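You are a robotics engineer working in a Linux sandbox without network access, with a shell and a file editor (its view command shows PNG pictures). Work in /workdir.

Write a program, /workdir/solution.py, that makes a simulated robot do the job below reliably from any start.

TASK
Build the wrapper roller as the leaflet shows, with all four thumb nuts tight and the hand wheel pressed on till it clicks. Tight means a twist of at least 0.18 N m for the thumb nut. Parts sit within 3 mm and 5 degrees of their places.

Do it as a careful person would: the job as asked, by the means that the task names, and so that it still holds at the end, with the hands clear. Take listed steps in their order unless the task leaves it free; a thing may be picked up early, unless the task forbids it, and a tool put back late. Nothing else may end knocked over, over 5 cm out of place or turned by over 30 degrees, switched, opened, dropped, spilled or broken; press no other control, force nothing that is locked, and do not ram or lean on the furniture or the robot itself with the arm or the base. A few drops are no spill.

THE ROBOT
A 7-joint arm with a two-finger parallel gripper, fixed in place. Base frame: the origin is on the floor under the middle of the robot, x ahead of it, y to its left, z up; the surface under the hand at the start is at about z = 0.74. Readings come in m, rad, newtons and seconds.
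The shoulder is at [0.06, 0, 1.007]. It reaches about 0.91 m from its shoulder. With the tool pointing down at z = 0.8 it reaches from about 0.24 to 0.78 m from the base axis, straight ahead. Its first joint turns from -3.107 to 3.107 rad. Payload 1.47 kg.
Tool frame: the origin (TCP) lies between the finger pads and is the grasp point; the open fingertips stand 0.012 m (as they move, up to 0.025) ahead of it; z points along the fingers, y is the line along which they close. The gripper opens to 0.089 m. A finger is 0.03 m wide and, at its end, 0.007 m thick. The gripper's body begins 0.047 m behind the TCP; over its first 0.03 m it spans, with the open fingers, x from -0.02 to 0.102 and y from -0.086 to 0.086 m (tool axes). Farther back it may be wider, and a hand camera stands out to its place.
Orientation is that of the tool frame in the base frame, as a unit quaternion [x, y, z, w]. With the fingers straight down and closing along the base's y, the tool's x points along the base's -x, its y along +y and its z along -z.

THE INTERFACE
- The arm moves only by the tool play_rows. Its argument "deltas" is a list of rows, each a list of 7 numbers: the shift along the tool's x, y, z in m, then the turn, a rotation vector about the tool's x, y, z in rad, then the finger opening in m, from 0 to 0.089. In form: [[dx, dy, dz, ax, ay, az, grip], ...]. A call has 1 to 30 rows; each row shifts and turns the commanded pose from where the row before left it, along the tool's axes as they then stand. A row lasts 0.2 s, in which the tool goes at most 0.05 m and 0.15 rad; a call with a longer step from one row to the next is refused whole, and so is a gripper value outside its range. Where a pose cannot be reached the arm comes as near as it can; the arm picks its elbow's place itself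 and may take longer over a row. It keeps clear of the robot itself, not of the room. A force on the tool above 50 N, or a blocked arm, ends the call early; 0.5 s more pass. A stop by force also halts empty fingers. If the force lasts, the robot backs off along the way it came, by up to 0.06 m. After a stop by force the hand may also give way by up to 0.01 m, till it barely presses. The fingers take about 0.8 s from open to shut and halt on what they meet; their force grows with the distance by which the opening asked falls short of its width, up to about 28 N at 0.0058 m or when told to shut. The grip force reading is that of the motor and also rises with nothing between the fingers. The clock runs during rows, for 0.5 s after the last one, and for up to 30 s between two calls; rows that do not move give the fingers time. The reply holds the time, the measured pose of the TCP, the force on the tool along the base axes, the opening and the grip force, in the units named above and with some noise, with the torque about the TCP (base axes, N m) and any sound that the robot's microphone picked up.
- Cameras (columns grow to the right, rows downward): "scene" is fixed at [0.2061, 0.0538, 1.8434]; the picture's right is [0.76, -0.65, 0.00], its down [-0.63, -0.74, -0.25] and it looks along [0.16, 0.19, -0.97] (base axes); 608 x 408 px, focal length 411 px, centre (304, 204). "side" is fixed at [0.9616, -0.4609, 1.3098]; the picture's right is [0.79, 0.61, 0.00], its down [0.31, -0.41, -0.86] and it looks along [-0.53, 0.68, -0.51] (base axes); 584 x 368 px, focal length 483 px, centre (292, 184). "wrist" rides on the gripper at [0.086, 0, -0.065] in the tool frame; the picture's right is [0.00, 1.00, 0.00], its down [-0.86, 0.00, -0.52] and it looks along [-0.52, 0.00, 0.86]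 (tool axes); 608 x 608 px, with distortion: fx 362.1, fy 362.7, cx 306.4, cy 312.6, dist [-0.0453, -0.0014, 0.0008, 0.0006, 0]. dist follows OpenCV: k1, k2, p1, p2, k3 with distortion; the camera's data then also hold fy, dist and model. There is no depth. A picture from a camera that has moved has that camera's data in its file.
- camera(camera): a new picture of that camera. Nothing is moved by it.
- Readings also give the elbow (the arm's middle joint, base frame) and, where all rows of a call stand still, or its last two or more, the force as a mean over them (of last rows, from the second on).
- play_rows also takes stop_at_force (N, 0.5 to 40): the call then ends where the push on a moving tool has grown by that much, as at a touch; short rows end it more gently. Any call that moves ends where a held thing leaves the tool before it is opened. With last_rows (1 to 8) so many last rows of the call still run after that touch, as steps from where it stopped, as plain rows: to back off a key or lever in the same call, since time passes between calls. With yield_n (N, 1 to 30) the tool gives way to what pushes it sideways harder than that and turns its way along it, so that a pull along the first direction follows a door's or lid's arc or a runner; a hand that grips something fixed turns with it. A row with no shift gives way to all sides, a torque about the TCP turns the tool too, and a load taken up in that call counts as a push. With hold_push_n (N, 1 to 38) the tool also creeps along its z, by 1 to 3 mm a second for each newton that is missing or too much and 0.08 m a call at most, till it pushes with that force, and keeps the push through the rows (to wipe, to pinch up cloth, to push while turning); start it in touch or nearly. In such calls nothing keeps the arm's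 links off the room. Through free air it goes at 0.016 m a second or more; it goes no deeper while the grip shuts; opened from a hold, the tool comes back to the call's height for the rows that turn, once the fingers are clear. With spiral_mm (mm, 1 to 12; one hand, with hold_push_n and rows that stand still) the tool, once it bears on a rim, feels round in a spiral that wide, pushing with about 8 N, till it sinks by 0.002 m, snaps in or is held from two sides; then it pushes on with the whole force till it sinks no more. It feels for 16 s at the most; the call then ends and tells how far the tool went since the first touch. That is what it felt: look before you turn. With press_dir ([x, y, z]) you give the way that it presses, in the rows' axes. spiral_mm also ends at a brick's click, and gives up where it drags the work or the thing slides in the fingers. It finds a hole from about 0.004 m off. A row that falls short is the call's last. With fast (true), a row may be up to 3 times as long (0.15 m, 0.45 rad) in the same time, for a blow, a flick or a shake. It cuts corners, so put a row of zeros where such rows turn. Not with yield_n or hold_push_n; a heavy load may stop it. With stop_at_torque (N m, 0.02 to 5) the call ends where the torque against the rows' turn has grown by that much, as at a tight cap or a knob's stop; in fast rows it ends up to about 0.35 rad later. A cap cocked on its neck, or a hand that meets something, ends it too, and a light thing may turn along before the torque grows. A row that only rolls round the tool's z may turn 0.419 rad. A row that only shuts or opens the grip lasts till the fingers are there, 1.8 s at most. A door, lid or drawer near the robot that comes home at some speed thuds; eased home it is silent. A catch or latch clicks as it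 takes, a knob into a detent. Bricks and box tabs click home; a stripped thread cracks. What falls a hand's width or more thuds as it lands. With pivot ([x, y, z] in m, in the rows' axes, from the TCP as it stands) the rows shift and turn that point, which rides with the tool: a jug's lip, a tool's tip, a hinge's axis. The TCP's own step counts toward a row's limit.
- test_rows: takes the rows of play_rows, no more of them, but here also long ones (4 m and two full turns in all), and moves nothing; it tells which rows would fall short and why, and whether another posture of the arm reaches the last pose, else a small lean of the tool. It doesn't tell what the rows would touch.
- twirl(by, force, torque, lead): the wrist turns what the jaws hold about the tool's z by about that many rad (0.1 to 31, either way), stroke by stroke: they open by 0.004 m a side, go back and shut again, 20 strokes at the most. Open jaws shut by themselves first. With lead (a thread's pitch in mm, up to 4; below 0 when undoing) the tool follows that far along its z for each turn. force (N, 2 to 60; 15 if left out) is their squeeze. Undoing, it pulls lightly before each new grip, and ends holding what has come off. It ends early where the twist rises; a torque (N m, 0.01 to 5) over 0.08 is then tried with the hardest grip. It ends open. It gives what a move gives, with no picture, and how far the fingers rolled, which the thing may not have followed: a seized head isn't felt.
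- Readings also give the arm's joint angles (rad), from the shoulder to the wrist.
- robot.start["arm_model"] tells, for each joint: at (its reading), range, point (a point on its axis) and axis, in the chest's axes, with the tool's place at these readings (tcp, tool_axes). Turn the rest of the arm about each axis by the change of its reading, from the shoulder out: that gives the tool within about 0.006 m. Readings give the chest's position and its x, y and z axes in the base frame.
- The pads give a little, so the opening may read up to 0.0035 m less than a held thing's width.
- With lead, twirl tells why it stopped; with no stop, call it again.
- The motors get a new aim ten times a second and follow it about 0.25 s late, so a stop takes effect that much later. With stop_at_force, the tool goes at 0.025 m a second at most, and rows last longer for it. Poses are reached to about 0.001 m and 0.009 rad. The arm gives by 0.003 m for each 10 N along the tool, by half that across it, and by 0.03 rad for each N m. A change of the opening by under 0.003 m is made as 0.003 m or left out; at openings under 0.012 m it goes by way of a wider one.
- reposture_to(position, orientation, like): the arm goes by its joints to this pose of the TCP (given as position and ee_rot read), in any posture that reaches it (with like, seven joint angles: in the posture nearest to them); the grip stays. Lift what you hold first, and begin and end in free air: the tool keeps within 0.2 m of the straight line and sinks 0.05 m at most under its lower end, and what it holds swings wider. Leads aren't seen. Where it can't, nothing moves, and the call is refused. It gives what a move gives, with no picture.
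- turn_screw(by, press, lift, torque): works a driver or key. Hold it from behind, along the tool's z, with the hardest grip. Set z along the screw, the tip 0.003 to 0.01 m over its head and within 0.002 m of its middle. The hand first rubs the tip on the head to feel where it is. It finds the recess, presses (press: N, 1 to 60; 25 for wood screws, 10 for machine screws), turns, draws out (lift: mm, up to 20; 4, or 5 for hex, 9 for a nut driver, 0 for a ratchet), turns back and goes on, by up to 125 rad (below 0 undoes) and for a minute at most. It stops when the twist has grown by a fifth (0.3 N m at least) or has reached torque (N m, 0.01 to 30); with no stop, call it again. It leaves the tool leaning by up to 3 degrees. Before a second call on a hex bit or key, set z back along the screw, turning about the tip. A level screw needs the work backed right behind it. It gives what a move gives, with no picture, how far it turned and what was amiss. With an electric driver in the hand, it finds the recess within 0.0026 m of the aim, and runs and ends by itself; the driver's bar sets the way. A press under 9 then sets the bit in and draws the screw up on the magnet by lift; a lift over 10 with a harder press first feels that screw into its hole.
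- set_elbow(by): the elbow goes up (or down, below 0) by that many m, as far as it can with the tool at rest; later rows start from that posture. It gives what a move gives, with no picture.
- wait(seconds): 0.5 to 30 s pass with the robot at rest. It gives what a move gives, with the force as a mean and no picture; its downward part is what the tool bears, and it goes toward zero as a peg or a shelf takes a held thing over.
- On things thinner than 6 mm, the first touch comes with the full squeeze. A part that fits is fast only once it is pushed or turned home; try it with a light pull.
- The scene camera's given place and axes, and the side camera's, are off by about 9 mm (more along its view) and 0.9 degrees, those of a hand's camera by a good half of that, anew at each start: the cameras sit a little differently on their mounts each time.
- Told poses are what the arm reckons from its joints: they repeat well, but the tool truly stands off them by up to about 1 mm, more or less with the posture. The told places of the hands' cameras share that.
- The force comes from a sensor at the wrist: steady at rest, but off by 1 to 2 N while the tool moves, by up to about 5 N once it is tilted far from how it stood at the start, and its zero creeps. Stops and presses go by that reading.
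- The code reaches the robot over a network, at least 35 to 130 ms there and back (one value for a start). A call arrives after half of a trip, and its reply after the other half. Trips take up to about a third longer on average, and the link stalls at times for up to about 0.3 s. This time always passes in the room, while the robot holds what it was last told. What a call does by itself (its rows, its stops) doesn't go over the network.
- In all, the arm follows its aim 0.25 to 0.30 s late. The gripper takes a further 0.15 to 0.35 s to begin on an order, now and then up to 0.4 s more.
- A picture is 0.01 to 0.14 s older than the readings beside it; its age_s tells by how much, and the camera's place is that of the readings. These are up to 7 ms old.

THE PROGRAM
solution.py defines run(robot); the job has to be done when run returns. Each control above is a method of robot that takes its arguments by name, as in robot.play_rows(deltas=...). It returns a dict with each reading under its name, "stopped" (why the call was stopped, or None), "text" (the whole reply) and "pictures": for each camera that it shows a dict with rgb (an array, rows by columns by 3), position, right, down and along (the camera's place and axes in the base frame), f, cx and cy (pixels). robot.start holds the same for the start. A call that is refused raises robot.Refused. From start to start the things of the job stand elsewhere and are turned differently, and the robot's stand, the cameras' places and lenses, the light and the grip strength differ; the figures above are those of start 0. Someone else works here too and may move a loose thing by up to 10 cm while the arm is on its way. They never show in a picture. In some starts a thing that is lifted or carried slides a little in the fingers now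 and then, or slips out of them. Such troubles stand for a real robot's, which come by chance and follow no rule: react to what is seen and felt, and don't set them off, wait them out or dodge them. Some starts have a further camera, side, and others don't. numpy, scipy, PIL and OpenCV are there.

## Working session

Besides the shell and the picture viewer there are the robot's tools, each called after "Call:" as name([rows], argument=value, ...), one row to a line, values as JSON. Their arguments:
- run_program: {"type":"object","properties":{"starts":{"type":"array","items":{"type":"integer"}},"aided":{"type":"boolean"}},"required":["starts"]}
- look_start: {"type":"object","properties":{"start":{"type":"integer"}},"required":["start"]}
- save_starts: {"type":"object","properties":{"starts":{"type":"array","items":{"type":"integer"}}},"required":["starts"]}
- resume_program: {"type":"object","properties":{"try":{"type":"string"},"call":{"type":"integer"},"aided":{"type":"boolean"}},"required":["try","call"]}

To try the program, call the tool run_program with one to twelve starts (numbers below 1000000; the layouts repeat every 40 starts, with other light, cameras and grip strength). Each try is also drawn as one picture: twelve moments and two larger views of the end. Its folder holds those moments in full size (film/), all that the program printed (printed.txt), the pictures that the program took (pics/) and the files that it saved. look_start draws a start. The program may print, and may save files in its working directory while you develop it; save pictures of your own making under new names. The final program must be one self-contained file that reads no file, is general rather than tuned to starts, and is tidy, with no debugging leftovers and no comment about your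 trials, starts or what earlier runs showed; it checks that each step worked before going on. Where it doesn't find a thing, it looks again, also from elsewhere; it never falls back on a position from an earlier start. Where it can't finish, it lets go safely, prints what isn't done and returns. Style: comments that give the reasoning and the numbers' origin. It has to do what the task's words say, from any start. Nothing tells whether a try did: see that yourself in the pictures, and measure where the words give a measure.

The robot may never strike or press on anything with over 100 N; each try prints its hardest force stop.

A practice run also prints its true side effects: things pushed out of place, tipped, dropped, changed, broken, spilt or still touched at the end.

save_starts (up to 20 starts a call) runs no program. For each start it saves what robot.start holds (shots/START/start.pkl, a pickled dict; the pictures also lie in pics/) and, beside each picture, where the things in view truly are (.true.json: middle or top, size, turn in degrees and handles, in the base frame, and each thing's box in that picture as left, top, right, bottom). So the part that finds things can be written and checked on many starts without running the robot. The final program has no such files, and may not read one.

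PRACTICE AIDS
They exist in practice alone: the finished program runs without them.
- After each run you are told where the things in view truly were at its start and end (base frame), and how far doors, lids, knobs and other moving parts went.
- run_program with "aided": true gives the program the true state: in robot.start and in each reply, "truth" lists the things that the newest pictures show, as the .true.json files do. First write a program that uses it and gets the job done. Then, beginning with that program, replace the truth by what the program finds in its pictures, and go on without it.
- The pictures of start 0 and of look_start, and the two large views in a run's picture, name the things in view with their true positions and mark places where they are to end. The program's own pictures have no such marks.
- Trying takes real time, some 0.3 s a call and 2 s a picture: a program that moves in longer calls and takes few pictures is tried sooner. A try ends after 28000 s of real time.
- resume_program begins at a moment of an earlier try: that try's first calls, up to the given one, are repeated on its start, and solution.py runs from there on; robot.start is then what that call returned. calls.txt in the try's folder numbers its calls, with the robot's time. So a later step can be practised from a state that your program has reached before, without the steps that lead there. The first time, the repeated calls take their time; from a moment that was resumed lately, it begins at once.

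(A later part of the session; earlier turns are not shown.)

```bash
cd /workdir; ls; wc -l src/*; cat src/10_geom.py src/20_shapes.py
```

```text
__pycache__
base.py
cal.pkl
ds.py
dv.py
ed.py
geo.py
lg.sh
lst.py
m_frame.py
m_parts.py
mfit.py
mk.sh
mont.py
pf.pkl
pf2.pkl
pics
runs
rv.py
shots
solution.py
src
start0
t.py
t2.py
t3.py
t4.py
t5.py
t6.py
t7.py
t8.py
v
   71 src/10_geom.py
  166 src/20_shapes.py
  243 src/25_kinds.py
  294 src/30_vision.py
  192 src/40_arm.py
  235 src/45_plan.py
  270 src/50_job.py
   79 src/x_arm0.py
   31 src/x_common.py
   39 src/x_data.py
   72 src/x_log.py
   10 src/x_mech.py
 1702 total
import contextlib
import copy
import functools
import itertools

import cv2
import numpy as np
from scipy.spatial import cKDTree
from scipy.spatial.transform import Rotation


# --------------------------------------------------------------------------
# Poses: 4 x 4 matrices, lengths in mm, angles in rad
# --------------------------------------------------------------------------

UP = np.array([0.0, 0.0, 1.0])
inv = np.linalg.inv
norm = np.linalg.norm


def pose(x=0.0, y=0.0, z=0.0, yaw=0.0):
    c, s = np.cos(yaw), np.sin(yaw)
    return np.array([[c, -s, 0, x], [s, c, 0, y], [0, 0, 1, z], [0, 0, 0, 1.0]])


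def rigid(rotation, position=(0, 0, 0)):
    T = np.eye(4)
    T[:3, :3], T[:3, 3] = rotation, position
    return T


def spin(rotvec, about=(0, 0, 0)):
    """A turn by a rotation vector about a point."""
    R = cv2.Rodrigues(np.array(rotvec, float))[0]
    return rigid(R, about - R @ about)


def twist(v):
    return rigid(cv2.Rodrigues(np.array(v[3:], float))[0], v[:3])


def shifted(T, d):
    return rigid(T[:3, :3], T[:3, 3] + d)


def apply(T, X):
    return np.asarray(X, float) @ T[:3, :3].T + T[:3, 3]


def rotvec(R):
    return Rotation.from_matrix(R[:3, :3]).as_rotvec()


def yaw_of(T):
    return np.arctan2(T[1, 0], T[0, 0])


def wrap(angle):
    return (angle + np.pi) % (2 * np.pi) - np.pi


def downward(position, heading, tilt=0.0):
    """The tool pointing down, its camera looking toward `heading`; a tilt
    above 0 swings the fingers that way too."""
    h = np.array([np.cos(heading), np.sin(heading), 0])
    return rigid(np.c_[-h, np.cross(UP, h), -UP], position) @ spin([0, -tilt, 0])


def between(A, B, share):
    T = A @ spin(rotvec(inv(A) @ B) * share)
    return rigid(T[:3, :3], A[:3, 3] + share * (B[:3, 3] - A[:3, 3]))


# --------------------------------------------------------------------------
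# Shapes: bundles of convex prisms, with points along their edges and skin
# --------------------------------------------------------------------------

AXES = {'z': [0, 1, 2], 'x': [2, 0, 1]}


def steps(low, high, step):
    return np.linspace(low, high, int(np.ceil((high - low) / step)) + 1)


def circle(u, v, radius, corners=20):
    angles = np.arange(corners) * 2 * np.pi / corners
    return np.c_[u + radius * np.cos(angles), v + radius * np.sin(angles)]


class Prism:
    """A convex, anticlockwise polygon in (x, y), drawn out along z; or one in
    (y, z), drawn out along x. Each edge is two ends and its faces' normals."""

    def __init__(self, polygon, low, high, axis='z'):
        def lifted(flat, level):
            return np.c_[flat, np.full(len(flat), level)][:, AXES[axis]]

        polygon = np.array(polygon, float)
        foot, top, up = lifted(polygon, low), lifted(polygon, high), UP[AXES[axis]]
        sides = np.cross(np.roll(foot, -1, 0) - foot, up)
        sides /= norm(sides, axis=1)[:, None]
        ups = np.tile(up, (len(foot), 1))
        self.corners = np.vstack([foot, top])
        self.normals = np.vstack([sides, up, -up])
        self.offsets = np.r_[(sides * foot).sum(1), high, -low]
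        self.edges = np.vstack([np.stack([foot, np.roll(foot, -1, 0), sides, -ups], 1),
                                np.stack([top, np.roll(top, -1, 0), sides, ups], 1),
                                np.stack([foot, top, sides, np.roll(sides, 1, 0)], 1)])

    def depth(self, X):
        """How far inside the points lie."""
        return (self.offsets - X @ self.normals.T).min(1)

    def skin(self, step):
        """Points on the surface: a grid, its outer layer pulled onto the faces."""
        spans = [steps(a, b, step) for a, b in zip(self.corners.min(0), self.corners.max(0))]
        X = np.stack(np.meshgrid(*spans), -1).reshape(-1, 3)
        X = X[abs(self.depth(X)) < 0.6 * step]
        face = (self.offsets - X @ self.normals.T).argmin(1)
        X = X + self.normals[face] * self.depth(X)[:, None]
        return X[self.depth(X) > -0.2]


def box(x0, x1, y0, y1, z0, z1):
    (x0, x1), (y0, y1) = sorted([x0, x1]), sorted([y0, y1])
    return Prism([(x0, y0), (x1, y0), (x1, y1), (x0, y1)], z0, z1)


def rod(u, v, radius, low, high, axis='z', corners=20):
    return Prism(circle(u, v, radius, corners), low, high, axis)


def patch(points):
    """The smallest convex area of the table's plane that holds the points."""
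    return Prism(cv2.convexHull(np.float32(points)[:, None, :2].copy())[:, 0], -1e4, 1e4)


def mark(points, normal=UP):
    """A line on a face, such as the rim of a hole or a printed line."""
    points = np.array(points, float)
    normals = np.tile(normal, (len(points) - 1, 1))
    return np.stack([points[:-1], points[1:], normals, normals], 1)


def hole(u, v, radius, level, axis='z', side=1):
    rim = np.c_[circle(u, v, radius, 12), np.full(12, level)][:, AXES[axis]]
    return mark([*rim, rim[0]], side * UP[AXES[axis]])


class Shape:
    """`grooves` only take away the edges that they cut through."""

    def __init__(self, prisms, marks=(), step=1.5, grooves=()):
        self.prisms = prisms
        self.corners = np.vstack([p.corners for p in prisms])
        self.middle = (self.corners.min(0) + self.corners.max(0)) / 2
        self.radius = norm(self.corners - self.middle, axis=1).max()
        a, b, n1, n2 = np.vstack([p.edges for p in prisms] + list(marks)).transpose(1, 0, 2)
        lengths = norm(b - a, axis=1)
        counts = np.maximum(1, np.round(lengths / step)).astype(int)
        i = np.repeat(np.arange(len(a)), counts)
        shares = np.concatenate([(np.arange(n) + 0.5) / n for n in counts])
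        X, n1, n2 = a[i] + (b - a)[i] * shares[:, None], n1[i], n2[i]
        # A bend under 40 degrees belongs to a round face and shows only as its outline.
        bend = (n1 * n2).sum(1)
        sharp = (bend < 0.75) | (bend > 0.999)
        # Where two prisms join flush, no edge shows.
        left, right, ahead = (self.holds(X + 0.3 * d) for d in (n1 - n2, n2 - n1, n1 + n2))
        real = ~((left ^ right) & ~ahead & (bend < 0.75))
        for groove in grooves:
            real &= groove.depth(X) < 0.3
        self.points, self.n1, self.n2, self.sharp = X[real], n1[real], n2[real], sharp[real]
        self.spans = ((b - a) / counts[:, None])[i][real]
        self.skin = np.vstack([p.skin(2 * step) for p in prisms])
        self.centre = self.skin.mean(0)     # near enough to its centre of mass

    def holds(self, X):
        return np.any([p.depth(X) > 0 for p in self.prisms], 0)

    def hides(self, X, eye):
        """Which points are hidden from the eye by this shape."""
        rays = (eye - X) / norm(eye - X, axis=1)[:, None]
        near = norm(np.cross(self.middle - X, rays), axis=1) < self.radius
        hidden = np.zeros(len(X), bool)
        if near.any():
            X, rays = X[near], rays[near]
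            for p in self.prisms:
                slope = rays @ p.normals.T
                slope[abs(slope) < 1e-9] = 1e-9
                meet = (p.offsets - 0.15 - X @ p.normals.T) / slope
                enters, leaves = np.where(slope < 0, meet, 0).max(1), np.where(slope > 0, meet, 1e9).min(1)
                hidden[near] |= (enters.clip(0) < leaves) & (enters < norm(eye - X, axis=1))
        return hidden

    def outline(self, eye):
        """The edge points that an eye sees, as indices."""
        one, other = (((eye - self.points) * n).sum(1) > 0 for n in (self.n1, self.n2))
        i = np.flatnonzero(np.where(self.sharp, one | other, one ^ other))
        return i[~self.hides(self.points[i], eye)]


# --------------------------------------------------------------------------
# The hand, in tool axes
# --------------------------------------------------------------------------

WIDEST = 89.0


def tip_length(opening):
    """The fingers swing on 55 mm links, so their tips run ahead as they shut:
    12 mm beyond the TCP when open, 25 mm when shut."""
    return np.sqrt(55 ** 2 - (35.5 - (WIDEST - opening) / 2) ** 2) - 30.0


@functools.lru_cache
def hand_boxes(opening):
    """Rows of x0, x1, y0, y1, z0, z1: pads, fingers, links, then the body."""
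    y, z = opening / 2, tip_length(opening)
    finger = [(-15, 15, y, y + 7.5, z - 14, z), (-16, 16, y, y + 11, z - 38, z - 14),
              (-16, 16, y + 3, y + 23, z - 52, z - 38), (-19, 19, y + 3, y + 41, -110, z - 52)]
    mirrored = [(x0, x1, -y1, -y0, z0, z1) for x0, x1, y0, y1, z0, z1 in finger]
    return np.array(finger + mirrored + [
        (-20, 27, -38, 38, -65, -47), (-23, 30, -45, 45, -110, -65),    # palm
        (27, 70, -16, 16, -110, -62), (70, 102, -16, 16, -100, -50),    # bracket, camera
        (-62, 45, -45, 45, -160, -85), (-55, 55, -55, 55, -300, -160)])  # motor box, wrist


def floor_gap(tool, boxes):
    """The height of the boxes' lowest corner over z = 0."""
    return tool[2, 3] + np.minimum(boxes[:, 0::2] * tool[2, :3], boxes[:, 1::2] * tool[2, :3]).sum(1).min()


@functools.lru_cache
def finger_shape(opening):
    """What of the hand stands in the camera's view, with a little to spare."""
    boxes = hand_boxes(opening)[:8] + [-1, 1, 0, 0, 0, 1]
    return Shape([box(*b) for b in boxes], step=50)
```

```bash
cd /workdir; cat src/25_kinds.py
```

```text
# --------------------------------------------------------------------------
# The parts. Sizes were measured in pictures and by the fingers' opening.
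# The first prism of each shape has the colour that the part is known by.
# --------------------------------------------------------------------------

TABLE = 740.0
BOTH = (-1, 1)
GROOVE = 5.2


def frame_shape():
    """Origin on the table between the towers, x to the hand wheel's end."""
    prisms = [box(-131.1, 111.1, -54.1, 71.3, 0, 14)]
    for x in (-85, 85):
        prisms.append(box(x - 7, x + 7, -12.5, 12.5, 14, 40))
        for s in BOTH:
            prisms += [box(x - 7, x + 7, 12.5 * s, 40 * s, 14, 118), rod(x, 28 * s, 3, 118, 138, corners=12)]
    for s in BOTH:
        prisms += [rod(45 * s, 52.6, 3, 14, 34, corners=12), rod(-120, 14 * s, 3, 14, 34, corners=12)]
    return Shape(prisms, step=2.5)


def bearing_shape(height, shafts):
    """Only the grooves for the shafts, at the given heights, tell its top from its bottom."""
    prisms = [box(-7.45, 7.45, -11.9, 11.9, 0, height)]
    prisms += [box(7.45 * s, 10.3 * s, -15.8, 15.8, 0, height) for s in BOTH]
    marks = []
    for z, s in itertools.product(shafts, BOTH):
        rim = mark([(10.3 * s, *p) for p in np.tile(circle(0, z, GROOVE, 32), (2, 1))[:33]], [s, 0, 0])
        face = height * (z > 0)
        marks += [rim[abs(rim[:, :2, 2].mean(1) - height / 2) < height / 2],
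                  mark([(x, GROOVE * s, face) for x in (-10.3, 10.3)], np.sign(z) * UP)]
    return Shape(prisms, marks, 1.0, [rod(0, z, GROOVE, -11, 11, 'x') for z in shafts])


def roller_shape(shaft_end):
    """Origin on the axis, in the middle of the barrel."""
    return Shape([rod(0, 0, 14.5, -105, -97, 'x', 24), rod(0, 0, 14.7, -73, 73, 'x', 32),
                  rod(0, 0, 4.2, -97, shaft_end, 'x')], step=2.0)


def guard_shape():
    """Origin between the sleeves; the hollow side faces x."""
    sleeves = [rod(0, 14 * s, 8.9, 0, 24) for s in BOTH]
    return Shape([box(9.3, 20.3, -22.8, 22.8, 0, 99)] + sleeves, [hole(0, 14 * s, 4.3, 24) for s in BOTH])


def yoke_shape():
    prisms = [box(-6.5, 6.5, -11, 11, 8, 19.6), box(-6.8, 6.8, -28, 28, 0, 8)]
    prisms += [rod(0, 28 * s, 8.9, 0, 8) for s in BOTH]
    return Shape(prisms, [hole(0, 28 * s, 3.5, 8) for s in BOTH], 1.0)


def nut_shape():
    return Shape([rod(0, 0, 12.9, 6.4, 17.5, corners=24), rod(0, 0, 6.9, 0, 6.4)], [hole(0, 0, 3.1, 18)], 1.0)


def feed_table_shape():
    prisms = [box(-66, 66, -25.7, 25.7, 55, 58), box(-35.5, 35.5, -15.4, 15.4, 0, 4.6)]
    for s in BOTH:
        prisms += [box(63.3 * s, 66 * s, -25.7, 25.7, 58, 74),
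                   rod(45 * s, 0, 11.8, 0, 24), rod(45 * s, 0, 7.9, 24, 55)]
    return Shape(prisms, step=2.0)


def wheel_shape():
    """Origin in the middle of the disc; the handle points along x."""
    return Shape([rod(0, 0, 28, -9.5, 9.5, 'x', 32), rod(0, 17, 5.7, 9.5, 37, 'x')], [hole(0, 0, 6.9, -9.5, 'x', -1)])


def leaflet_shape():
    """An easel, 420 x 320 mm, that leans back by 30 degrees; its panels' grid shows it."""
    slope, facing = np.array([0, 0.5, 0.866]), np.array([0, -0.866, 0.5])
    lines = [[(-201, v), (201, v)] for v in (14, 101, 188)] + [[(u, 101), (u, 220)] for u in (-40, 121)]
    lines += [[(u, 14), (u, 220)] for u in (-201, -120, 41, 201)]
    marks = [mark([v * slope + [u, 0, 0] for u, v in line], facing) for line in lines]

    def sheet(u0, u1, v0, v1, proud):
        front = [v * slope[1:] + proud * facing[1:] for v in (v1, v0)]
        return Prism([v * slope[1:] - 2 * facing[1:] for v in (v0, v1)] + front, u0, u1, 'x')

    return Shape([sheet(47, 174, 18, 83, 0.1), sheet(-210, 210, 4, 320, 0)], marks, 4.0)


def cradle_shape():
    """A roller's half of the wooden cradle, in the roller's axes."""
    chocks = [box(39 * a, 51 * a, 14 * b, 25 * b, -15, -4) for a in BOTH for b in BOTH]
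    return Shape([box(-54, 54, -30, 30, -21, -15)] + chocks)


def rest_shape():
    """The block that the hand wheel stands in, in the wheel's axes."""
    walls = [box(10.5 * s, 30 * s, -35, 35, -32, -14) for s in BOTH]
    return Shape(walls + [box(-10.5, 10.5, 25 * s, 35 * s, -32, -14) for s in BOTH])


class Hold:
    """A way to hold a part: `tool` is the tool's pose in the part's axes,
    `point` the place in the tool's axes where the pads close on it."""

    def __init__(self, tool, point, width, cost):
        self.tool, self.point, self.width, self.cost = tool, point, width, cost


def holds(point, heading, width, bite, ahead=0.0, cost=0.0, leans=(0, 6, 12, 20, 28, 36, 45)):
    """The pads close on `point` from two sides `width` apart, and their tips reach
    `bite` beyond it. The point sits `ahead` of their middle, toward the camera."""
    grip = np.array([ahead, 0, tip_length(width) - bite])
    return [Hold(downward(point, np.radians(heading), np.radians(lean)) @ pose(*-grip), grip, width,
                 cost + 0.12 * abs(lean)) for lean in sorted({s * lean for lean in leans for s in BOTH})]


def pinches(shape, up):
    """Holds for a part that lies anyhow, worked out from its shape: the pads close
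    along one of its axes that lies about level, deep and near its centre of mass."""
    found, offsets = [], np.linspace(-1, 1, 11) * min(shape.radius / 2, 25)
    for across in np.vstack([np.eye(3), -np.eye(3)]):
        if abs(across @ up) > 0.45:
            continue
        x = np.cross(up, across) / norm(np.cross(up, across))
        for lean in np.radians(steps(-60, 60, 7.5)):
            axes = rigid(np.c_[x, across, np.cross(x, across)], shape.centre) @ spin([0, lean, 0])
            skin = apply(inv(axes), shape.skin)
            for aside, tips in itertools.product(offsets, offsets):
                P = skin - [aside, 0, tips]
                P = P[(abs(P[:, 0]) < 16) & (P[:, 2] < 0.5)]
                sides = [P[:, 1].min(initial=99), P[:, 1].max(initial=-99)]
                width = sides[1] - sides[0]
                # The pads are 30 mm wide and about 22 mm long.
                touches = [P[(abs(P[:, 1] - y) < 0.8) & (P[:, 2] > -22)] for y in sides]
                bite = min(np.minimum(15 - abs(Q[:, 0]), -Q[:, 2]).max(initial=0) for Q in touches)
                if bite > 4 and 5 < width < 70 and P[:, 2].min() > -60:
                    one, other = (Q.mean(0) for Q in touches)
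                    origin = np.array([0, np.mean(sides), -tip_length(width)])
                    lever = norm((one + [aside, 0, tips])[::2])
                    cost = 12 - min(bite, 10) + 0.15 * lever + norm((one - other)[::2]) + 0.06 * abs(np.degrees(lean))
                    found.append(Hold(axes @ pose(aside, 0, tips) @ pose(*origin), (one + other) / 2 - origin, width, cost))
    return sorted(found, key=lambda h: h.cost)


def turns(axis, degrees, cost=0.0):
    """Turns after which a part serves just as well, each with its cost."""
    return [(spin(np.radians(d) * np.array(axis)), cost * abs(d)) for d in degrees]


ONE_WAY, BOTH_WAYS = turns(UP, [0]), turns(UP, [0, 180])


def lying(shape, up):
    """The shape's pose on a level top, with its own direction `up` upward."""
    axis = np.cross(up, UP) + [0, 1e-9, 0]
    T = spin(axis / norm(axis) * np.arccos(up[2] / norm(up)))
    return shifted(T, -apply(T, shape.corners)[:, 2].min() * UP)


class Kind:
    """`stance` is the shape's pose over the table as it is laid out; `stances` are
    those in which it can lie on the bare table, the handiest first. It goes to its
    seat in a straight line from `entry`, given in the frame's axes."""

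    def __init__(self, name, count, colour, shape, holds=(), entry=None, alike=ONE_WAY, ups=(UP,), stand=None, height=0):
        self.name, self.count, self.colour, self.shape = name, count, colour, shape
        self.holds, self.entry = sorted(holds, key=lambda h: h.cost), np.array(entry, float)
        self.alike, self.stand, self.stance = alike, stand, pose(z=height)
        self.stances = [lying(shape, up) for up in ups]
        # The turn about the vertical after which it looks the same.
        self.period = 2 * np.pi / sum(S[2, 2] > 0.9999 for S, _ in alike)


def bearing(name, colour, height, shafts, level, ahead, entry):
    """Held across the flanges with the tips 6 mm under `level`: in the slot
    they stay over the roller below. Across the ends it can only be moved."""
    ways = holds([0, 0, level], 90, 20.8, 6, ahead) + holds([0, 0, level], 0, 31.6, 6, cost=2)
    return Kind(name + ' bearing', 2, colour, bearing_shape(height, shafts), ways, entry * UP, BOTH_WAYS,
                [UP, (1, 0, 0), (0, 1, 0), -UP])


def roller(name, colour, shaft_end, entry):
    ways = holds([0, 0, 0], 0, 29.6, 9, leans=(0, 6, 12)) + holds([0, 0, 0], 180, 29.6, 9, leans=(0, 6, 12))
    return Kind(name + ' roller', 1, colour, roller_shape(shaft_end), ways, entry * UP,
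                turns([1, 0, 0], range(-24, 25, 4), 0.15), stand=cradle_shape(), height=21)


FRAME = Kind('frame', 1, 'red', frame_shape())
LEAFLET = Kind('leaflet', 1, 'red', leaflet_shape())
# Each entry starts 6 mm clear of the posts, studs, pins or gears that the part meets.
# The brass bearing sits so deep that the palm, which is off centre, must pass between the studs.
BRASS = bearing('brass', 'yellow', 18, [17], 16, 4, 84)
WHITE = bearing('white', 'white', 31, [-1, 30], 23, 0, 66)
BLACK = bearing('black', 'black', 28, [-1], 23, 0, 35)
DRIVE = roller('drive', 'blue', 120, 71)
UPPER = roller('upper', 'yellow', 98, 40)
GUARD = Kind('gear guard', 1, 'teal', guard_shape(),
             [h for heading in (0, 180) for h in holds([10, 0, 87], heading, 46, 10)]
             + [h for heading in (90, 270) for h in holds([14.8, 0, 87], heading, 11, 10, cost=4)], 95 * UP,
             ups=[UP, (-1, 0, 0), (1, 0, -0.25), (0, 1, 0), (0, -1, 0), -UP])
YOKE = Kind('yoke', 2, 'grey', yoke_shape(), holds([0, 0, 17], 90, 14, 7) + holds([0, 0, 16], 0, 22, 6, cost=2),
            26 * UP, BOTH_WAYS, [UP, (1, 0, -0.1), -UP, (0, 0.45, -1)])
NUT = Kind('thumb nut', 4, 'black', nut_shape(), holds([0, 0, 13], 0, 26, 6), 12 * UP,
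           turns(UP, range(0, 360, 15)), [UP, (1, 0, 0), (1, 0, 1), -UP])
FEED = Kind('feed table', 1, 'grey', feed_table_shape(),
            holds([0, 0, 56.5], 0, 52, 5.5) + holds([30, 0, 56.5], 0, 52, 5.5, cost=3)
            + holds([64.6, 0, 72], 90, 2.7, 6, cost=6) + holds([64.6, 0, 72], 270, 2.7, 6, cost=6),
            26 * UP, BOTH_WAYS, [UP, (0, 1, 0.18), (1, 0, 0.16), -UP])
WHEEL = Kind('hand wheel', 1, 'black', wheel_shape(),
             [h for heading in (0, 180) for x in (4, 8) for h in holds([x, 0, 0], heading, 55.6, 8, cost=x / 4)],
             [26, 0, 0], turns([1, 0, 0], range(-180, 180, 10), 0.3), [(1, 0, 0), UP, (-1, 0.7, 0)], rest_shape(), 32.3)
PARTS = [DRIVE, UPPER, FEED, GUARD, WHEEL, YOKE, BRASS, WHITE, BLACK, NUT]

# The leaflet's steps, with each seat in the frame's axes. A nut's seat is
# where its thread begins; 6 turns of 1 mm bring it down onto the yoke.
TOWERS = (-85, 85)
NUT_DOWN = 126.0
STEPS = ([(BRASS, pose(x, 0, 40)) for x in TOWERS] + [(DRIVE, pose(z=57))]
         + [(WHITE, pose(x, 0, 58)) for x in TOWERS] + [(UPPER, pose(z=88))]
         + [(BLACK, pose(x, 0, 89)) for x in TOWERS] + [(GUARD, pose(-120, 0, 14))]
         + [(YOKE, pose(x, 0, 118)) for x in TOWERS]
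         + [(NUT, pose(x, 28 * s, NUT_DOWN + 6)) for x in TOWERS for s in BOTH]
         + [(FEED, pose(0, 52.6, 14)), (WHEEL, pose(112, 0, 57))])


class Thing:
    """Something in the room. `seat` is its pose in the frame once it is built in."""

    def __init__(self, kind, T):
        self.kind, self.shape, self.pose = kind, kind.shape, T
        self.seat = self.stand = None

    def middle(self):
        return apply(self.pose, self.shape.middle)

    def skin(self):
        return apply(self.pose, self.shape.skin)

    def upright(self):
        return self.pose[2, 2] > 0.97

    def overlaps(self, other):
        if norm(self.middle() - other.middle()) > self.shape.radius + other.shape.radius:
            return False
        return np.mean(other.shape.holds(apply(inv(other.pose), self.skin()))) > 0.05
```

```bash
cd /workdir; cat src/30_vision.py
```

```text
# --------------------------------------------------------------------------
# Seeing: shapes are matched to the edges in the wrist camera's pictures
# --------------------------------------------------------------------------

# How far a fit may move a thing, as spreads along and about its axes.
ON_TABLE = np.array([10, 10, 0.3, 1e-4, 1e-4, 0.3])
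LEVEL = ON_TABLE * [1, 1, 0.01, 1, 1, 1]
MOUNT_SPREAD = np.array([6, 6, 6, 0.012, 0.012, 0.012])
WIDE_SEARCH = (12, 10, 8, 6, 4, 3, 2, 2)        # pixels round an edge's expected place
LOWEST_ROW = 545        # below it, the gripper's body can be in the picture
# Ranges of log brightness, red over blue and green over both, against the table.
COLOURS = {'red': [(-3, 1), (0.25, 3), (-3, -0.12)], 'yellow': [(-2, 1), (0.3, 3), (0.04, 1)],
           'blue': [(-2, 0), (-3, -0.27), (-1, 0.1)], 'teal': [(-2, 1), (-3, -0.25), (0.1, 1)],
           'black': [(-4, -0.5), (-0.45, 0.45), (-0.2, 0.2)], 'white': [(-0.3, 1), (-0.4, -0.03), (-0.12, 0.12)],
           'grey': [(-0.8, 0.7), (-0.45, -0.02), (-0.15, 0.1)]}


def sample(image, uv):
    uv = uv.astype(np.float32)
    return cv2.remap(image, uv[..., 0], uv[..., 1], cv2.INTER_LINEAR, borderMode=cv2.BORDER_REPLICATE)


def edge_field(image, faint):
    """Edge directions as unit vectors of twice their angle, so that it does
    not matter which side is brighter. They fade out below the `faint` slope."""
    gx, gy = (cv2.Sobel(image, -1, 1 - k, k, scale=1 / 8) for k in (0, 1))
    xx, yy, xy = (cv2.transform(a * b, np.ones((1, 3))) for a, b in ((gx, gx), (gy, gy), (gx, gy)))
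    return np.stack([xx - yy, 2 * xy]) / (xx + yy + faint ** 2)


class View:
    """A picture, freed of distortion, with the tool's pose and opening."""

    def __init__(self, picture, tool, opening):
        self.K = np.array([[picture['f'], 0, picture['cx']],
                           [0, picture.get('fy', picture['f']), picture['cy']], [0, 0, 1]])
        rgb = np.array(picture['rgb'], np.float32)
        grid = cv2.initUndistortRectifyMap(self.K, np.array(picture.get('dist', [0.0] * 5)), None,
                                           self.K, rgb.shape[1::-1], cv2.CV_32FC1)
        self.rgb = cv2.GaussianBlur(cv2.remap(rgb, *grid, cv2.INTER_CUBIC).clip(0, 255), (0, 0), 0.6)
        # The root lifts the faint edges of black parts.
        self.image = 16 * np.sqrt(self.rgb + 8)
        # Colours count against the table's round about, which takes out light and cast.
        table = cv2.medianBlur(cv2.resize(self.rgb, None, fx=1 / 8, fy=1 / 8).astype(np.uint8), 25)
        ratio = np.log((self.rgb + 2) / (cv2.resize(table, rgb.shape[1::-1]) + np.float32(2)))
        self.tint = cv2.transform(ratio, np.array([[1 / 3, 1 / 3, 1 / 3], [1, 0, -1], [-0.5, 1, -0.5]]))
        self.tool, self.fingers = tool, finger_shape(round(opening))

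    def pixels(self, P):
        return (P / P[:, 2:].clip(1)) @ self.K[:2].T

    def of_colour(self, name):
        return cv2.inRange(self.tint, *np.array(COLOURS[name], float).T) / np.float32(255)

    def nearest_edges(self, uv, normals, reach):
        """For each pixel, the way along its normal to the likeliest edge, and
        that edge's weight from 0 to 1."""
        along = np.arange(-reach - 1, reach + 1.1, 0.5)
        lines = uv[:, None] + normals[:, None] * along[:, None]
        aside = normals[:, None, ::-1] * [-1, 1]
        profile = sum(sample(self.image, lines + k * aside) for k in (-1, 0, 1)) / 3
        slope = norm(profile[:, 2:] - profile[:, :-2], axis=2)
        before, peak, after, along = slope[:, :-2], slope[:, 1:-1], slope[:, 2:], along[2:-2]
        merit = np.sqrt(peak) * np.exp(-0.5 * (along / (0.6 * reach)) ** 2)
        merit *= (peak > before) & (peak >= after) & (peak > 3)
        best = np.arange(len(uv)), merit.argmax(1)
        fine = 0.25 * (before - after)[best] / (before - 2 * peak + after)[best].clip(None, -1e-6)
        return along[best[1]] + fine.clip(-0.5, 0.5), (merit[best] > 0) * (peak[best] / 18).clip(0, 1)


class Sight:
    """Knows the camera's place on the hand and the things that may hide others."""

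    def __init__(self, mount):
        self.mount = self.told_mount = mount
        self.things = []

    def camera(self, view):
        return view.tool @ self.mount

    def shown(self, X, view, but=None):
        """Which points lie in the picture, behind no finger and no known thing."""
        camera = self.camera(view)
        P = apply(inv(camera), X)
        u, v = view.pixels(P).T
        shown = (P[:, 2] > 30) & (u > 4) & (u < view.rgb.shape[1] - 5) & (v > 4) & (v < LOWEST_ROW)
        others = [(t.shape, t.pose) for t in self.things if t is not but]
        for shape, T in [(view.fingers, view.tool)] + others:
            if shown.any():
                shown[shown] = ~shape.hides(apply(inv(T), X[shown]), apply(inv(T), camera[:3, 3]))
        return shown

    def edges(self, thing, view):
        """The thing's edge points in view: in its own and the camera's axes,
        with their normals in the picture and a weight by their length there."""
        M = inv(self.camera(view)) @ thing.pose
        i = thing.shape.outline(inv(M)[:3, 3])
        i = i[self.shown(apply(thing.pose, thing.shape.points[i]), view, thing)]
        X = thing.shape.points[i]
        run = view.pixels(apply(M, X + thing.shape.spans[i])) - view.pixels(apply(M, X))
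        length = norm(run, axis=1) + 1e-9
        return X, apply(M, X), run[:, ::-1] * [1, -1] / length[:, None], (length / 3).clip(0, 1)

    def fit(self, thing, views, spread=ON_TABLE, reaches=(4, 3, 2, 2), axes=None, calibrate=False):
        """Moves the thing onto the pictures' edges, which are looked for
        within `reaches` pixels in turn. `spread` holds along `axes` (level ones
        through the thing by default). To `calibrate` moves the camera too."""
        axes = pose(*thing.pose[:3, 3]) if axes is None else axes
        start = thing.pose
        stiffness = np.r_[spread, MOUNT_SPREAD * (1 if calibrate else 1e-6)] ** -2.0
        for reach in reaches:
            rows, gaps, weights = [], [], []
            for view in views:
                X, P, normals, weight = self.edges(thing, view)
                if len(X):
                    gap, strength = view.nearest_edges(view.pixels(P), normals, reach)
                    # Pixels along the normal for each mm that the point moves before the camera.
                    g = normals * np.diag(view.K)[:2] / P[:, 2:]
                    g = np.c_[g, -(g * P[:, :2]).sum(1) / P[:, 2]]
                    h, Q = g @ (inv(self.camera(view)) @ axes)[:3, :3], apply(inv(axes) @ thing.pose, X)
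                    rows.append(np.c_[h, np.cross(Q, h), -g, -np.cross(P, g)])
                    gaps.append(gap)
                    weights.append(weight * strength)
            if not rows:
                return
            J, gaps, weights = np.vstack(rows), np.concatenate(gaps), np.concatenate(weights)
            moved = [inv(axes) @ thing.pose @ inv(start) @ axes, inv(self.told_mount) @ self.mount]
            so_far = np.r_[moved[0][:3, 3], rotvec(moved[0]), np.r_[moved[1][:3, 3], rotvec(moved[1])] * calibrate]
            change = np.zeros(12)
            for scale in reach * np.array([0.6, 0.4, 0.3, 0.25, 0.2, 0.2]):
                # Errors along one edge are alike, so each point counts as a tenth of a measurement.
                w = 0.1 * weights / (1 + ((gaps - J @ change) / scale) ** 2)
                change = np.linalg.solve((J.T * w) @ J + np.diag(stiffness), (J.T * w) @ gaps - stiffness * so_far)
            thing.pose = axes @ twist(change[:6]) @ inv(axes) @ thing.pose
            if calibrate:
                self.mount = self.mount @ twist(change[6:])

    def support(self, thing, views):
        """How well the pictures' edges run along the thing's: 1 at best, about
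        0 where it is not. Little of it in view counts for little."""
        total, amount = 0.0, 8.0
        for view in views:
            _, P, normals, weight = self.edges(thing, view)
            if len(P):
                uv = view.pixels(P)[:, None]
                across, along = (norm(np.diff(sample(view.image, uv + d[:, None] * [[-1], [1]]), axis=1)[:, 0], axis=1)
                                 for d in (normals, normals[:, ::-1] * [-1, 1]))
                total += weight @ ((across ** 2 - along ** 2) / (across ** 2 + along ** 2 + 5 ** 2))
                amount += weight.sum()
        return total / amount

    def colour_share(self, thing, views):
        """How much of the thing's first prism shows in its kind's colour."""
        skin, hits = thing.shape.prisms[0].skin(thing.shape.radius / 12), [0]
        for view in views:
            M = inv(self.camera(view)) @ thing.pose
            X = skin[self.shown(apply(thing.pose, skin), view, thing) & ~thing.shape.hides(skin, inv(M)[:3, 3])]
            if len(X):
                hits += list(sample(view.of_colour(thing.kind.colour), view.pixels(apply(M, X))[None])[0])
        return np.mean(hits)

    def plan_field(self, layers, corner, cells, cell, height):
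        """The edges and the colour of all views, laid onto a level plane. What
        truly lies at its height falls into one place; all else thins out."""
        grid = np.array([[cell, 0, corner[0]], [0, cell, corner[1]], [0, 0, height], [0, 0, 1]])
        field, count = np.zeros((3, cells, cells), np.float32), np.full((cells, cells), 0.3, np.float32)
        for view, layer, free in layers:
            H = view.K @ inv(self.camera(view))[:3] @ grid
            flags = cv2.INTER_LINEAR | cv2.WARP_INVERSE_MAP
            seen = cv2.warpPerspective(free, H, (cells, cells), flags=flags)
            x, y, w, h = cv2.boundingRect(seen)
            if min(w, h) > 3:
                plan = cv2.warpPerspective(layer, H @ [[1, 0, x], [0, 1, y], [0, 0, 1]], (w, h), flags=flags)
                part = np.s_[..., y:y + h, x:x + w]
                field[part] += np.array([*edge_field(plan[..., :3], 3.0), plan[..., 3]]) * seen[part]
                count[part] += seen[part]
        return field / count

    def covered(self, view, shapes):
        """The picture's mask of the given shapes at their poses, and of the hand."""
        mask = np.zeros(view.rgb.shape[:2], np.uint8)
        mask[LOWEST_ROW:] = mask[:3] = mask[:, :3] = mask[:, -3:] = 1
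        for shape, T in [(view.fingers, view.tool)] + shapes:
            for prism in shape.prisms:
                ends = apply(inv(self.camera(view)) @ T, prism.edges[:, :2].reshape(-1, 3)).reshape(-1, 2, 3)
                P = np.linspace(ends[:, 0], ends[:, 1], 8).reshape(-1, 3)
                if (P[:, 2] > 20).sum() > 2:
                    cv2.fillConvexPoly(mask, cv2.convexHull(view.pixels(P[P[:, 2] > 20]).astype(np.int32)), 1)
        return mask

    def candidates(self, kind, stance, views, centre, reach, count):
        """The poses on the table, within `reach` of `centre`, at which the
        outline and colour of a kind, as seen from above, match best."""
        shape, zenith = kind.shape, apply(inv(stance), 1e5 * UP + [1, 2, 0])
        cell = float(np.clip(shape.radius / 25, 1.6, 3))
        i = shape.outline(zenith)
        i = i[apply(stance, shape.points[i])[:, 2] < 140]       # higher up, few views overlap
        spans = shape.spans[i] @ stance[:3, :3].T
        lengths = norm(spans[:, :2], axis=1)
        chosen = np.searchsorted(np.cumsum(lengths), np.linspace(0.005, 0.995, 70) * lengths.sum())
        angles = np.arctan2(spans[chosen, 1], spans[chosen, 0])
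        top = shape.prisms[0].skin(shape.radius / 12)
        top = top[~shape.hides(top, zenith) & shape.holds(top - zenith / norm(zenith))]
        X = apply(stance, np.vstack([shape.points[i[chosen]], top[np.linspace(0, len(top) - 1, 23).astype(int)]]))
        levels = np.round(X[:, 2] / (2 * cell))
        radius = norm(X[:, :2], axis=1).max()
        inner, rim = int(2 * reach / cell), int(radius / cell) + 2
        corner = np.array(centre[:2]) - reach - rim * cell
        layers = []
        for view in views:
            blur = 0.4 * cell * view.K[0, 0] / (self.camera(view)[2, 3] - TABLE)
            layer = cv2.GaussianBlur(np.dstack([view.image, view.of_colour(kind.colour)]), (0, 0), blur)
            layers.append((view, layer, 1 - cv2.dilate(self.covered(view, []), np.ones((7, 7)))))
        fields = {level: self.plan_field(layers, corner, inner + 2 * rim, cell, TABLE + X[levels == level, 2].mean())
                  for level in set(levels)}
        best, best_yaw = np.full((inner, inner), -1e3, np.float32), np.zeros((inner, inner), np.float32)
        for yaw in steps(0, kind.period if stance is kind.stance else 2 * np.pi, 1.5 * cell / radius)[:-1]:
            places = np.round(apply(pose(yaw=yaw), X)[:, :2] / cell).astype(int) + rim
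            shares = [(-np.cos(2 * a), -np.sin(2 * a), 0) for a in angles + yaw] + [(0, 0, 1)] * 23
            score = np.zeros_like(best)
            for (x, y), level, share in zip(places, levels, shares):
                for k in np.flatnonzero(share):
                    cv2.scaleAdd(fields[level][k, y:y + inner, x:x + inner], share[k], score, score)
            best_yaw[score > best] = yaw
            best = np.maximum(best, score)
        ys, xs = np.nonzero(best == cv2.dilate(best, np.ones((5, 5))))
        first = np.argsort(-best[ys, xs])[:count]
        return [pose(*(corner + (np.array([x, y]) + rim) * cell), TABLE, best_yaw[y, x]) @ stance
                for x, y in zip(xs[first], ys[first])]

    def middle_of(self, colour, views):
        """The median place on the table of all that has a colour."""
        places = [np.zeros((1, 3))]
        for view in views:
            v, u = np.nonzero(view.of_colour(colour)[:LOWEST_ROW])
            camera = self.camera(view)
            rays = np.c_[u, v, np.ones(len(u))] @ inv(view.K).T @ camera[:3, :3].T
            places.append(camera[:3, 3] + rays * (TABLE - camera[2, 3]) / rays[:, 2:])
        return np.median(np.vstack(places), 0)

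    def find_frame(self, views):
        """The frame, with the camera's true place fitted along with it. From
        above it looks much the same after half a turn, so both ways are tried."""
        options = []
        for T in self.candidates(FRAME, FRAME.stance, views, self.middle_of('red', views), 250, 2):
            for turn in (0, np.pi):
                frame, self.mount = Thing(FRAME, T @ spin(turn * UP, FRAME.shape.middle)), self.told_mount
                self.fit(frame, views, LEVEL, WIDE_SEARCH, calibrate=True)
                options.append((self.support(frame, views), frame, self.mount))
        support, frame, self.mount = max(options, key=lambda o: o[0])
        return frame if support > 0.5 else None

    def find(self, kind, views, centre, reach, stances=None, colour=0.3):
        """The things of a kind that the pictures show and that are not known
        yet, best first."""
        found = []
        for stance in stances or [kind.stance]:
            for T in self.candidates(kind, stance, views, centre, reach, 5 + 3 * kind.count):
                thing = Thing(kind, T)
                self.fit(thing, views, reaches=(10, 8, 6, 4, 3, 2)[2 * (kind.shape.radius < 100):])
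                thing.support = self.support(thing, views)
                if thing.support > 0.4 and self.colour_share(thing, views) > colour:
                    found.append(thing)
        apart = []
        for thing in sorted(found, key=lambda t: -t.support):
            if not any(thing.overlaps(other) for other in self.things + apart):
                apart.append(thing)
        return apart

    def strangers(self, views, cleared):
        """Points in things of unknown shape: places that every view shows in
        another colour than the table's, and that have such places under them.
        `cleared` is a polygon within which none is looked for."""
        plan = np.stack(np.meshgrid(steps(-300, 1000, 6), steps(-900, 900, 6)), -1)
        outside = cleared.depth(np.c_[plan.reshape(-1, 2), np.zeros(plan.size // 2)]).reshape(plan.shape[:2]) < -10
        maps = []
        for view in views:
            known = cv2.dilate(self.covered(view, [(t.shape, t.pose) for t in self.things]), np.ones((9, 9)))
            odd = (abs(cv2.GaussianBlur(view.tint, (0, 0), 1)) > [0.6, 0.25, 0.12]).any(2) & (known == 0)
            odd = cv2.dilate(odd.astype(np.uint8), np.ones((9, 9)))
            maps.append(np.where(known > 0, 0, np.where(odd > 0, 1, -100)))
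        points, standing = [], outside.astype(np.uint8)
        for z in TABLE + steps(10, 250, 10):
            X = np.c_[plan[standing > 0], np.full(standing.sum(), z)]
            votes = np.zeros(len(X))
            for view, verdicts in zip(views, maps):
                u, v = view.pixels(apply(inv(self.camera(view)), X)).astype(int).T
                votes += verdicts[v.clip(0, len(verdicts) - 1), u.clip(0, verdicts.shape[1] - 1)]
            points.append(X[votes >= 2])
            standing[standing > 0] = votes >= 2
            standing = cv2.dilate(standing, np.ones((3, 3))) * outside
        return np.vstack(points)
```

```bash
cd /workdir; cat src/40_arm.py
```

```text
# --------------------------------------------------------------------------
# The arm
# --------------------------------------------------------------------------

# Link sizes, as they follow from the joints' places in the arm's model.
SHOULDER = np.array([60.0, 0.0, 1007.0])
UPPER_ARM, FOREARM = 297.7, 351.2
FOREARM_CRANK = 0.223               # the forearm's own axis against its chord
WRIST_BACK, WRIST_ASIDE = 247.0, 76.0   # the sixth joint, seen from the TCP
ROLL_LIMIT = 2.9                    # the last joint ends at 3.05 rad


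def azimuth_of(point):
    return np.arctan2(point[1], point[0] - SHOULDER[0])


def polar(T):
    """A tool pose as azimuth, radius, height, lean (2) and roll. Straight
    lines in these swing round the robot and never cross the wrist's stop."""
    azimuth = azimuth_of(T[:3, 3])
    local = pose(yaw=-azimuth) @ T
    axis = np.cross(-UP, local[:3, 2])
    lean = axis / max(norm(axis), 1e-9) * np.arccos(np.clip(-local[2, 2], -1, 1))
    return np.array([azimuth, norm(T[:2, 3] - SHOULDER[:2]), T[2, 3], *lean[:2], yaw_of(spin(-lean) @ local)])


def from_polar(p):
    azimuth, radius, z, lean_x, lean_y, roll = p
    turned = spin([lean_x, lean_y, 0]) @ downward([0, 0, 0], roll + np.pi)
    return pose(*SHOULDER[:2], 0, azimuth) @ shifted(turned, [radius, 0, z])


def posture(T):
    """The sixth joint's place, seen from the shoulder, and the forearm's direction, with the elbow up."""
    z = T[:3, 2]
    d = T[:3, 3] - WRIST_BACK * z - SHOULDER
    across = d - (d @ z) * z
    wrist = d - WRIST_ASIDE * across / norm(across)
    span = norm(wrist)
    bend = np.arccos(min(1.0, (span ** 2 + FOREARM ** 2 - UPPER_ARM ** 2) / (2 * span * FOREARM)))
    pitch = np.arcsin(wrist[2] / span) - bend - FOREARM_CRANK
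    return wrist, np.r_[np.cos(pitch) * wrist[:2] / norm(wrist[:2]), np.sin(pitch)]


def arm_boxes(T):
    """Cubes round the wrist and the forearm, in the tool's axes."""
    wrist, forearm = posture(T)
    middles = apply(inv(T), SHOULDER + wrist - np.outer([0, 90, 180], forearm))
    return np.repeat(middles, 2, 1) + [-48, 48] * 3


def spare_reach(T):
    """How many mm the elbow could still stretch; negative where the pose is
    out of reach, folds the wrist too far or lies beyond the wrist's roll."""
    wrist, forearm = posture(T)
    roll = np.arctan2(forearm @ T[:3, 1], forearm @ T[:3, 0])
    plain_roll = polar(T)[5]
    if max(abs(roll), abs(plain_roll)) > ROLL_LIMIT or abs(roll - plain_roll) > 1.2:
        return -1e3
    if forearm @ T[:3, 2] > 0.97 or norm(wrist[:2]) < 175:
        return -1e3
    return UPPER_ARM + FOREARM - norm(wrist)


def within_reach(T):
    """The pose, leant outward about the TCP as far as its reach needs."""
    p = polar(T)
    for _ in range(25):
        if not -500 < spare_reach(from_polar(p)) < 8:
            break
        p[4] -= 0.02
    return from_polar(p)


def arc(a, b):
    """Row-sized steps from one polar pose to another, all within reach."""
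    d = b - a
    length = norm([d[0] * max(a[1], b[1]), d[1], d[2]])
    n = int(np.ceil(max(length / 38, (abs(d[0] + d[5]) + norm(d[3:5])) / 0.13)))
    return [within_reach(from_polar(a + d * (i + 1) / n)) for i in range(n)]


def swing(start, goal, height, radius=1e3):
    """The way between two poses at a height, drawn in to `radius` meanwhile."""
    a, b = polar(start), polar(goal)
    a[2], b[2] = max(a[2], height), max(b[2], height)
    drawn_in = [np.r_[p[0], min(p[1], radius), p[2:]] for p in (a, b)]
    corners = [a] + drawn_in + [b]
    return [within_reach(from_polar(a))] + [T for p, q in zip(corners, corners[1:]) for T in arc(p, q)]


class Setback(Exception):
    """A step did not work; the program looks again and tries anew."""


class Arm:
    """Moves the tool by rows. Rows add up on the commanded pose, so that is
    kept here (`aim`) beside the measured one (`pose`)."""

    def __init__(self, robot):
        self.robot = robot
        self.heard = ''
        self.read(robot.start)
        self.aim, self.grip = self.pose, WIDEST

    def read(self, reply):
        self.reply = reply
        self.pose = rigid(Rotation.from_quat(reply['ee_rot']).as_matrix(), 1e3 * np.array(reply['position']))
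        self.opening = 1e3 * reply['opening']
        self.heard += ''.join(line for line in reply['text'].splitlines() if line.startswith('heard'))

    def play(self, rows, **options):
        """True if the rows ran to their end."""
        self.read(self.robot.play_rows(deltas=np.array(rows, float).tolist(), **options))
        ended = not self.reply['stopped']
        if not ended or 'hold_push_n' in options or norm(self.pose[:3, 3] - self.aim[:3, 3]) > 8:
            self.aim = self.pose
        return ended

    def feel(self, *goals, step=40.0, **options):
        """Straight lines through the goals; False if something stops the tool.
        Rows stay under the 50 mm and 0.15 rad that are allowed."""
        rows, aims, last = [], [], self.aim
        for goal in goals:
            n = int(max(norm(goal[:3, 3] - last[:3, 3]) / step, norm(rotvec(inv(last) @ goal)) / 0.14)) + 1
            for T in [between(last, goal, (i + 1) / n) for i in range(n)]:
                d = inv(last) @ T
                rows.append([*d[:3, 3] / 1e3, *rotvec(d), self.grip / 1e3])
                aims.append(T)
                last = T
        for i in range(0, len(rows), 30):
            self.aim = aims[i:i + 30][-1]
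            if not self.play(rows[i:i + 30], **options):
                return False
        return True

    def move(self, *goals, **options):
        if not self.feel(*goals, **options):
            raise Setback(f"a move was stopped: {self.reply['stopped']}")

    def rest(self):
        """After a move the arm creeps on by a mm or so."""
        self.read(self.robot.wait(seconds=0.5))

    def settle(self, goal):
        """Brings the measured pose onto the goal, which a plain move misses by up to 1 mm."""
        for _ in range(4):
            self.rest()
            error = inv(self.pose) @ goal
            if norm(error[:3, 3]) < 0.35 and norm(rotvec(error)) < 0.005:
                break
            self.aim = self.pose
            self.move(goal, stop_at_force=8)
        self.aim = self.pose

    def travel(self, way, goal):
        """Up to the way's start, along it and down to the goal."""
        way = arc(polar(self.aim), polar(way[0])) + way[1:]
        for i in range(0, len(way), 18):
            self.move(*way[i:i + 18])
            self.raise_elbow()
        # A few mrad of error in `aim` grow to mm over a swing; take most of that back.
        self.aim = between(self.aim, self.pose, 0.7)
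        self.move(*arc(polar(self.aim), polar(goal))[:-1], goal)

    def raise_elbow(self):
        """Rows let the elbow wander sideways, which eats into the wrist's roll."""
        q = [float(angle) for angle in self.reply['joint angles']]
        if abs(q[2]) > 0.25:
            q[0], q[2], q[4], q[6] = float(polar(self.aim)[0]), 0.0, 0.0, float(-polar(self.aim)[5])
            with contextlib.suppress(self.robot.Refused):
                self.read(self.robot.reposture_to(
                    position=(self.aim[:3, 3] / 1e3).tolist(), like=q,
                    orientation=Rotation.from_matrix(self.aim[:3, :3]).as_quat().tolist()))

    def fingers(self, opening):
        if min(opening, WIDEST) != self.grip:
            self.grip = min(opening, WIDEST)
            self.play([[0, 0, 0, 0, 0, 0, self.grip / 1e3]])

    def spiral(self, direction):
        """Feels round for the hole while pressing along a direction of the room."""
        self.play([[0, 0, 0, 0, 0, 0, self.grip / 1e3]] * 3, hold_push_n=10, spiral_mm=3,
                  press_dir=(direction @ self.pose[:3, :3]).tolist())

    def twirl(self, angle, torque):
        """Screws down by an angle; True if the twist reached the torque."""
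        self.read(self.robot.twirl(by=angle, torque=torque))
        self.aim, self.grip = self.pose, self.opening
        return 'torque asked' in str(self.reply['stopped'])
```

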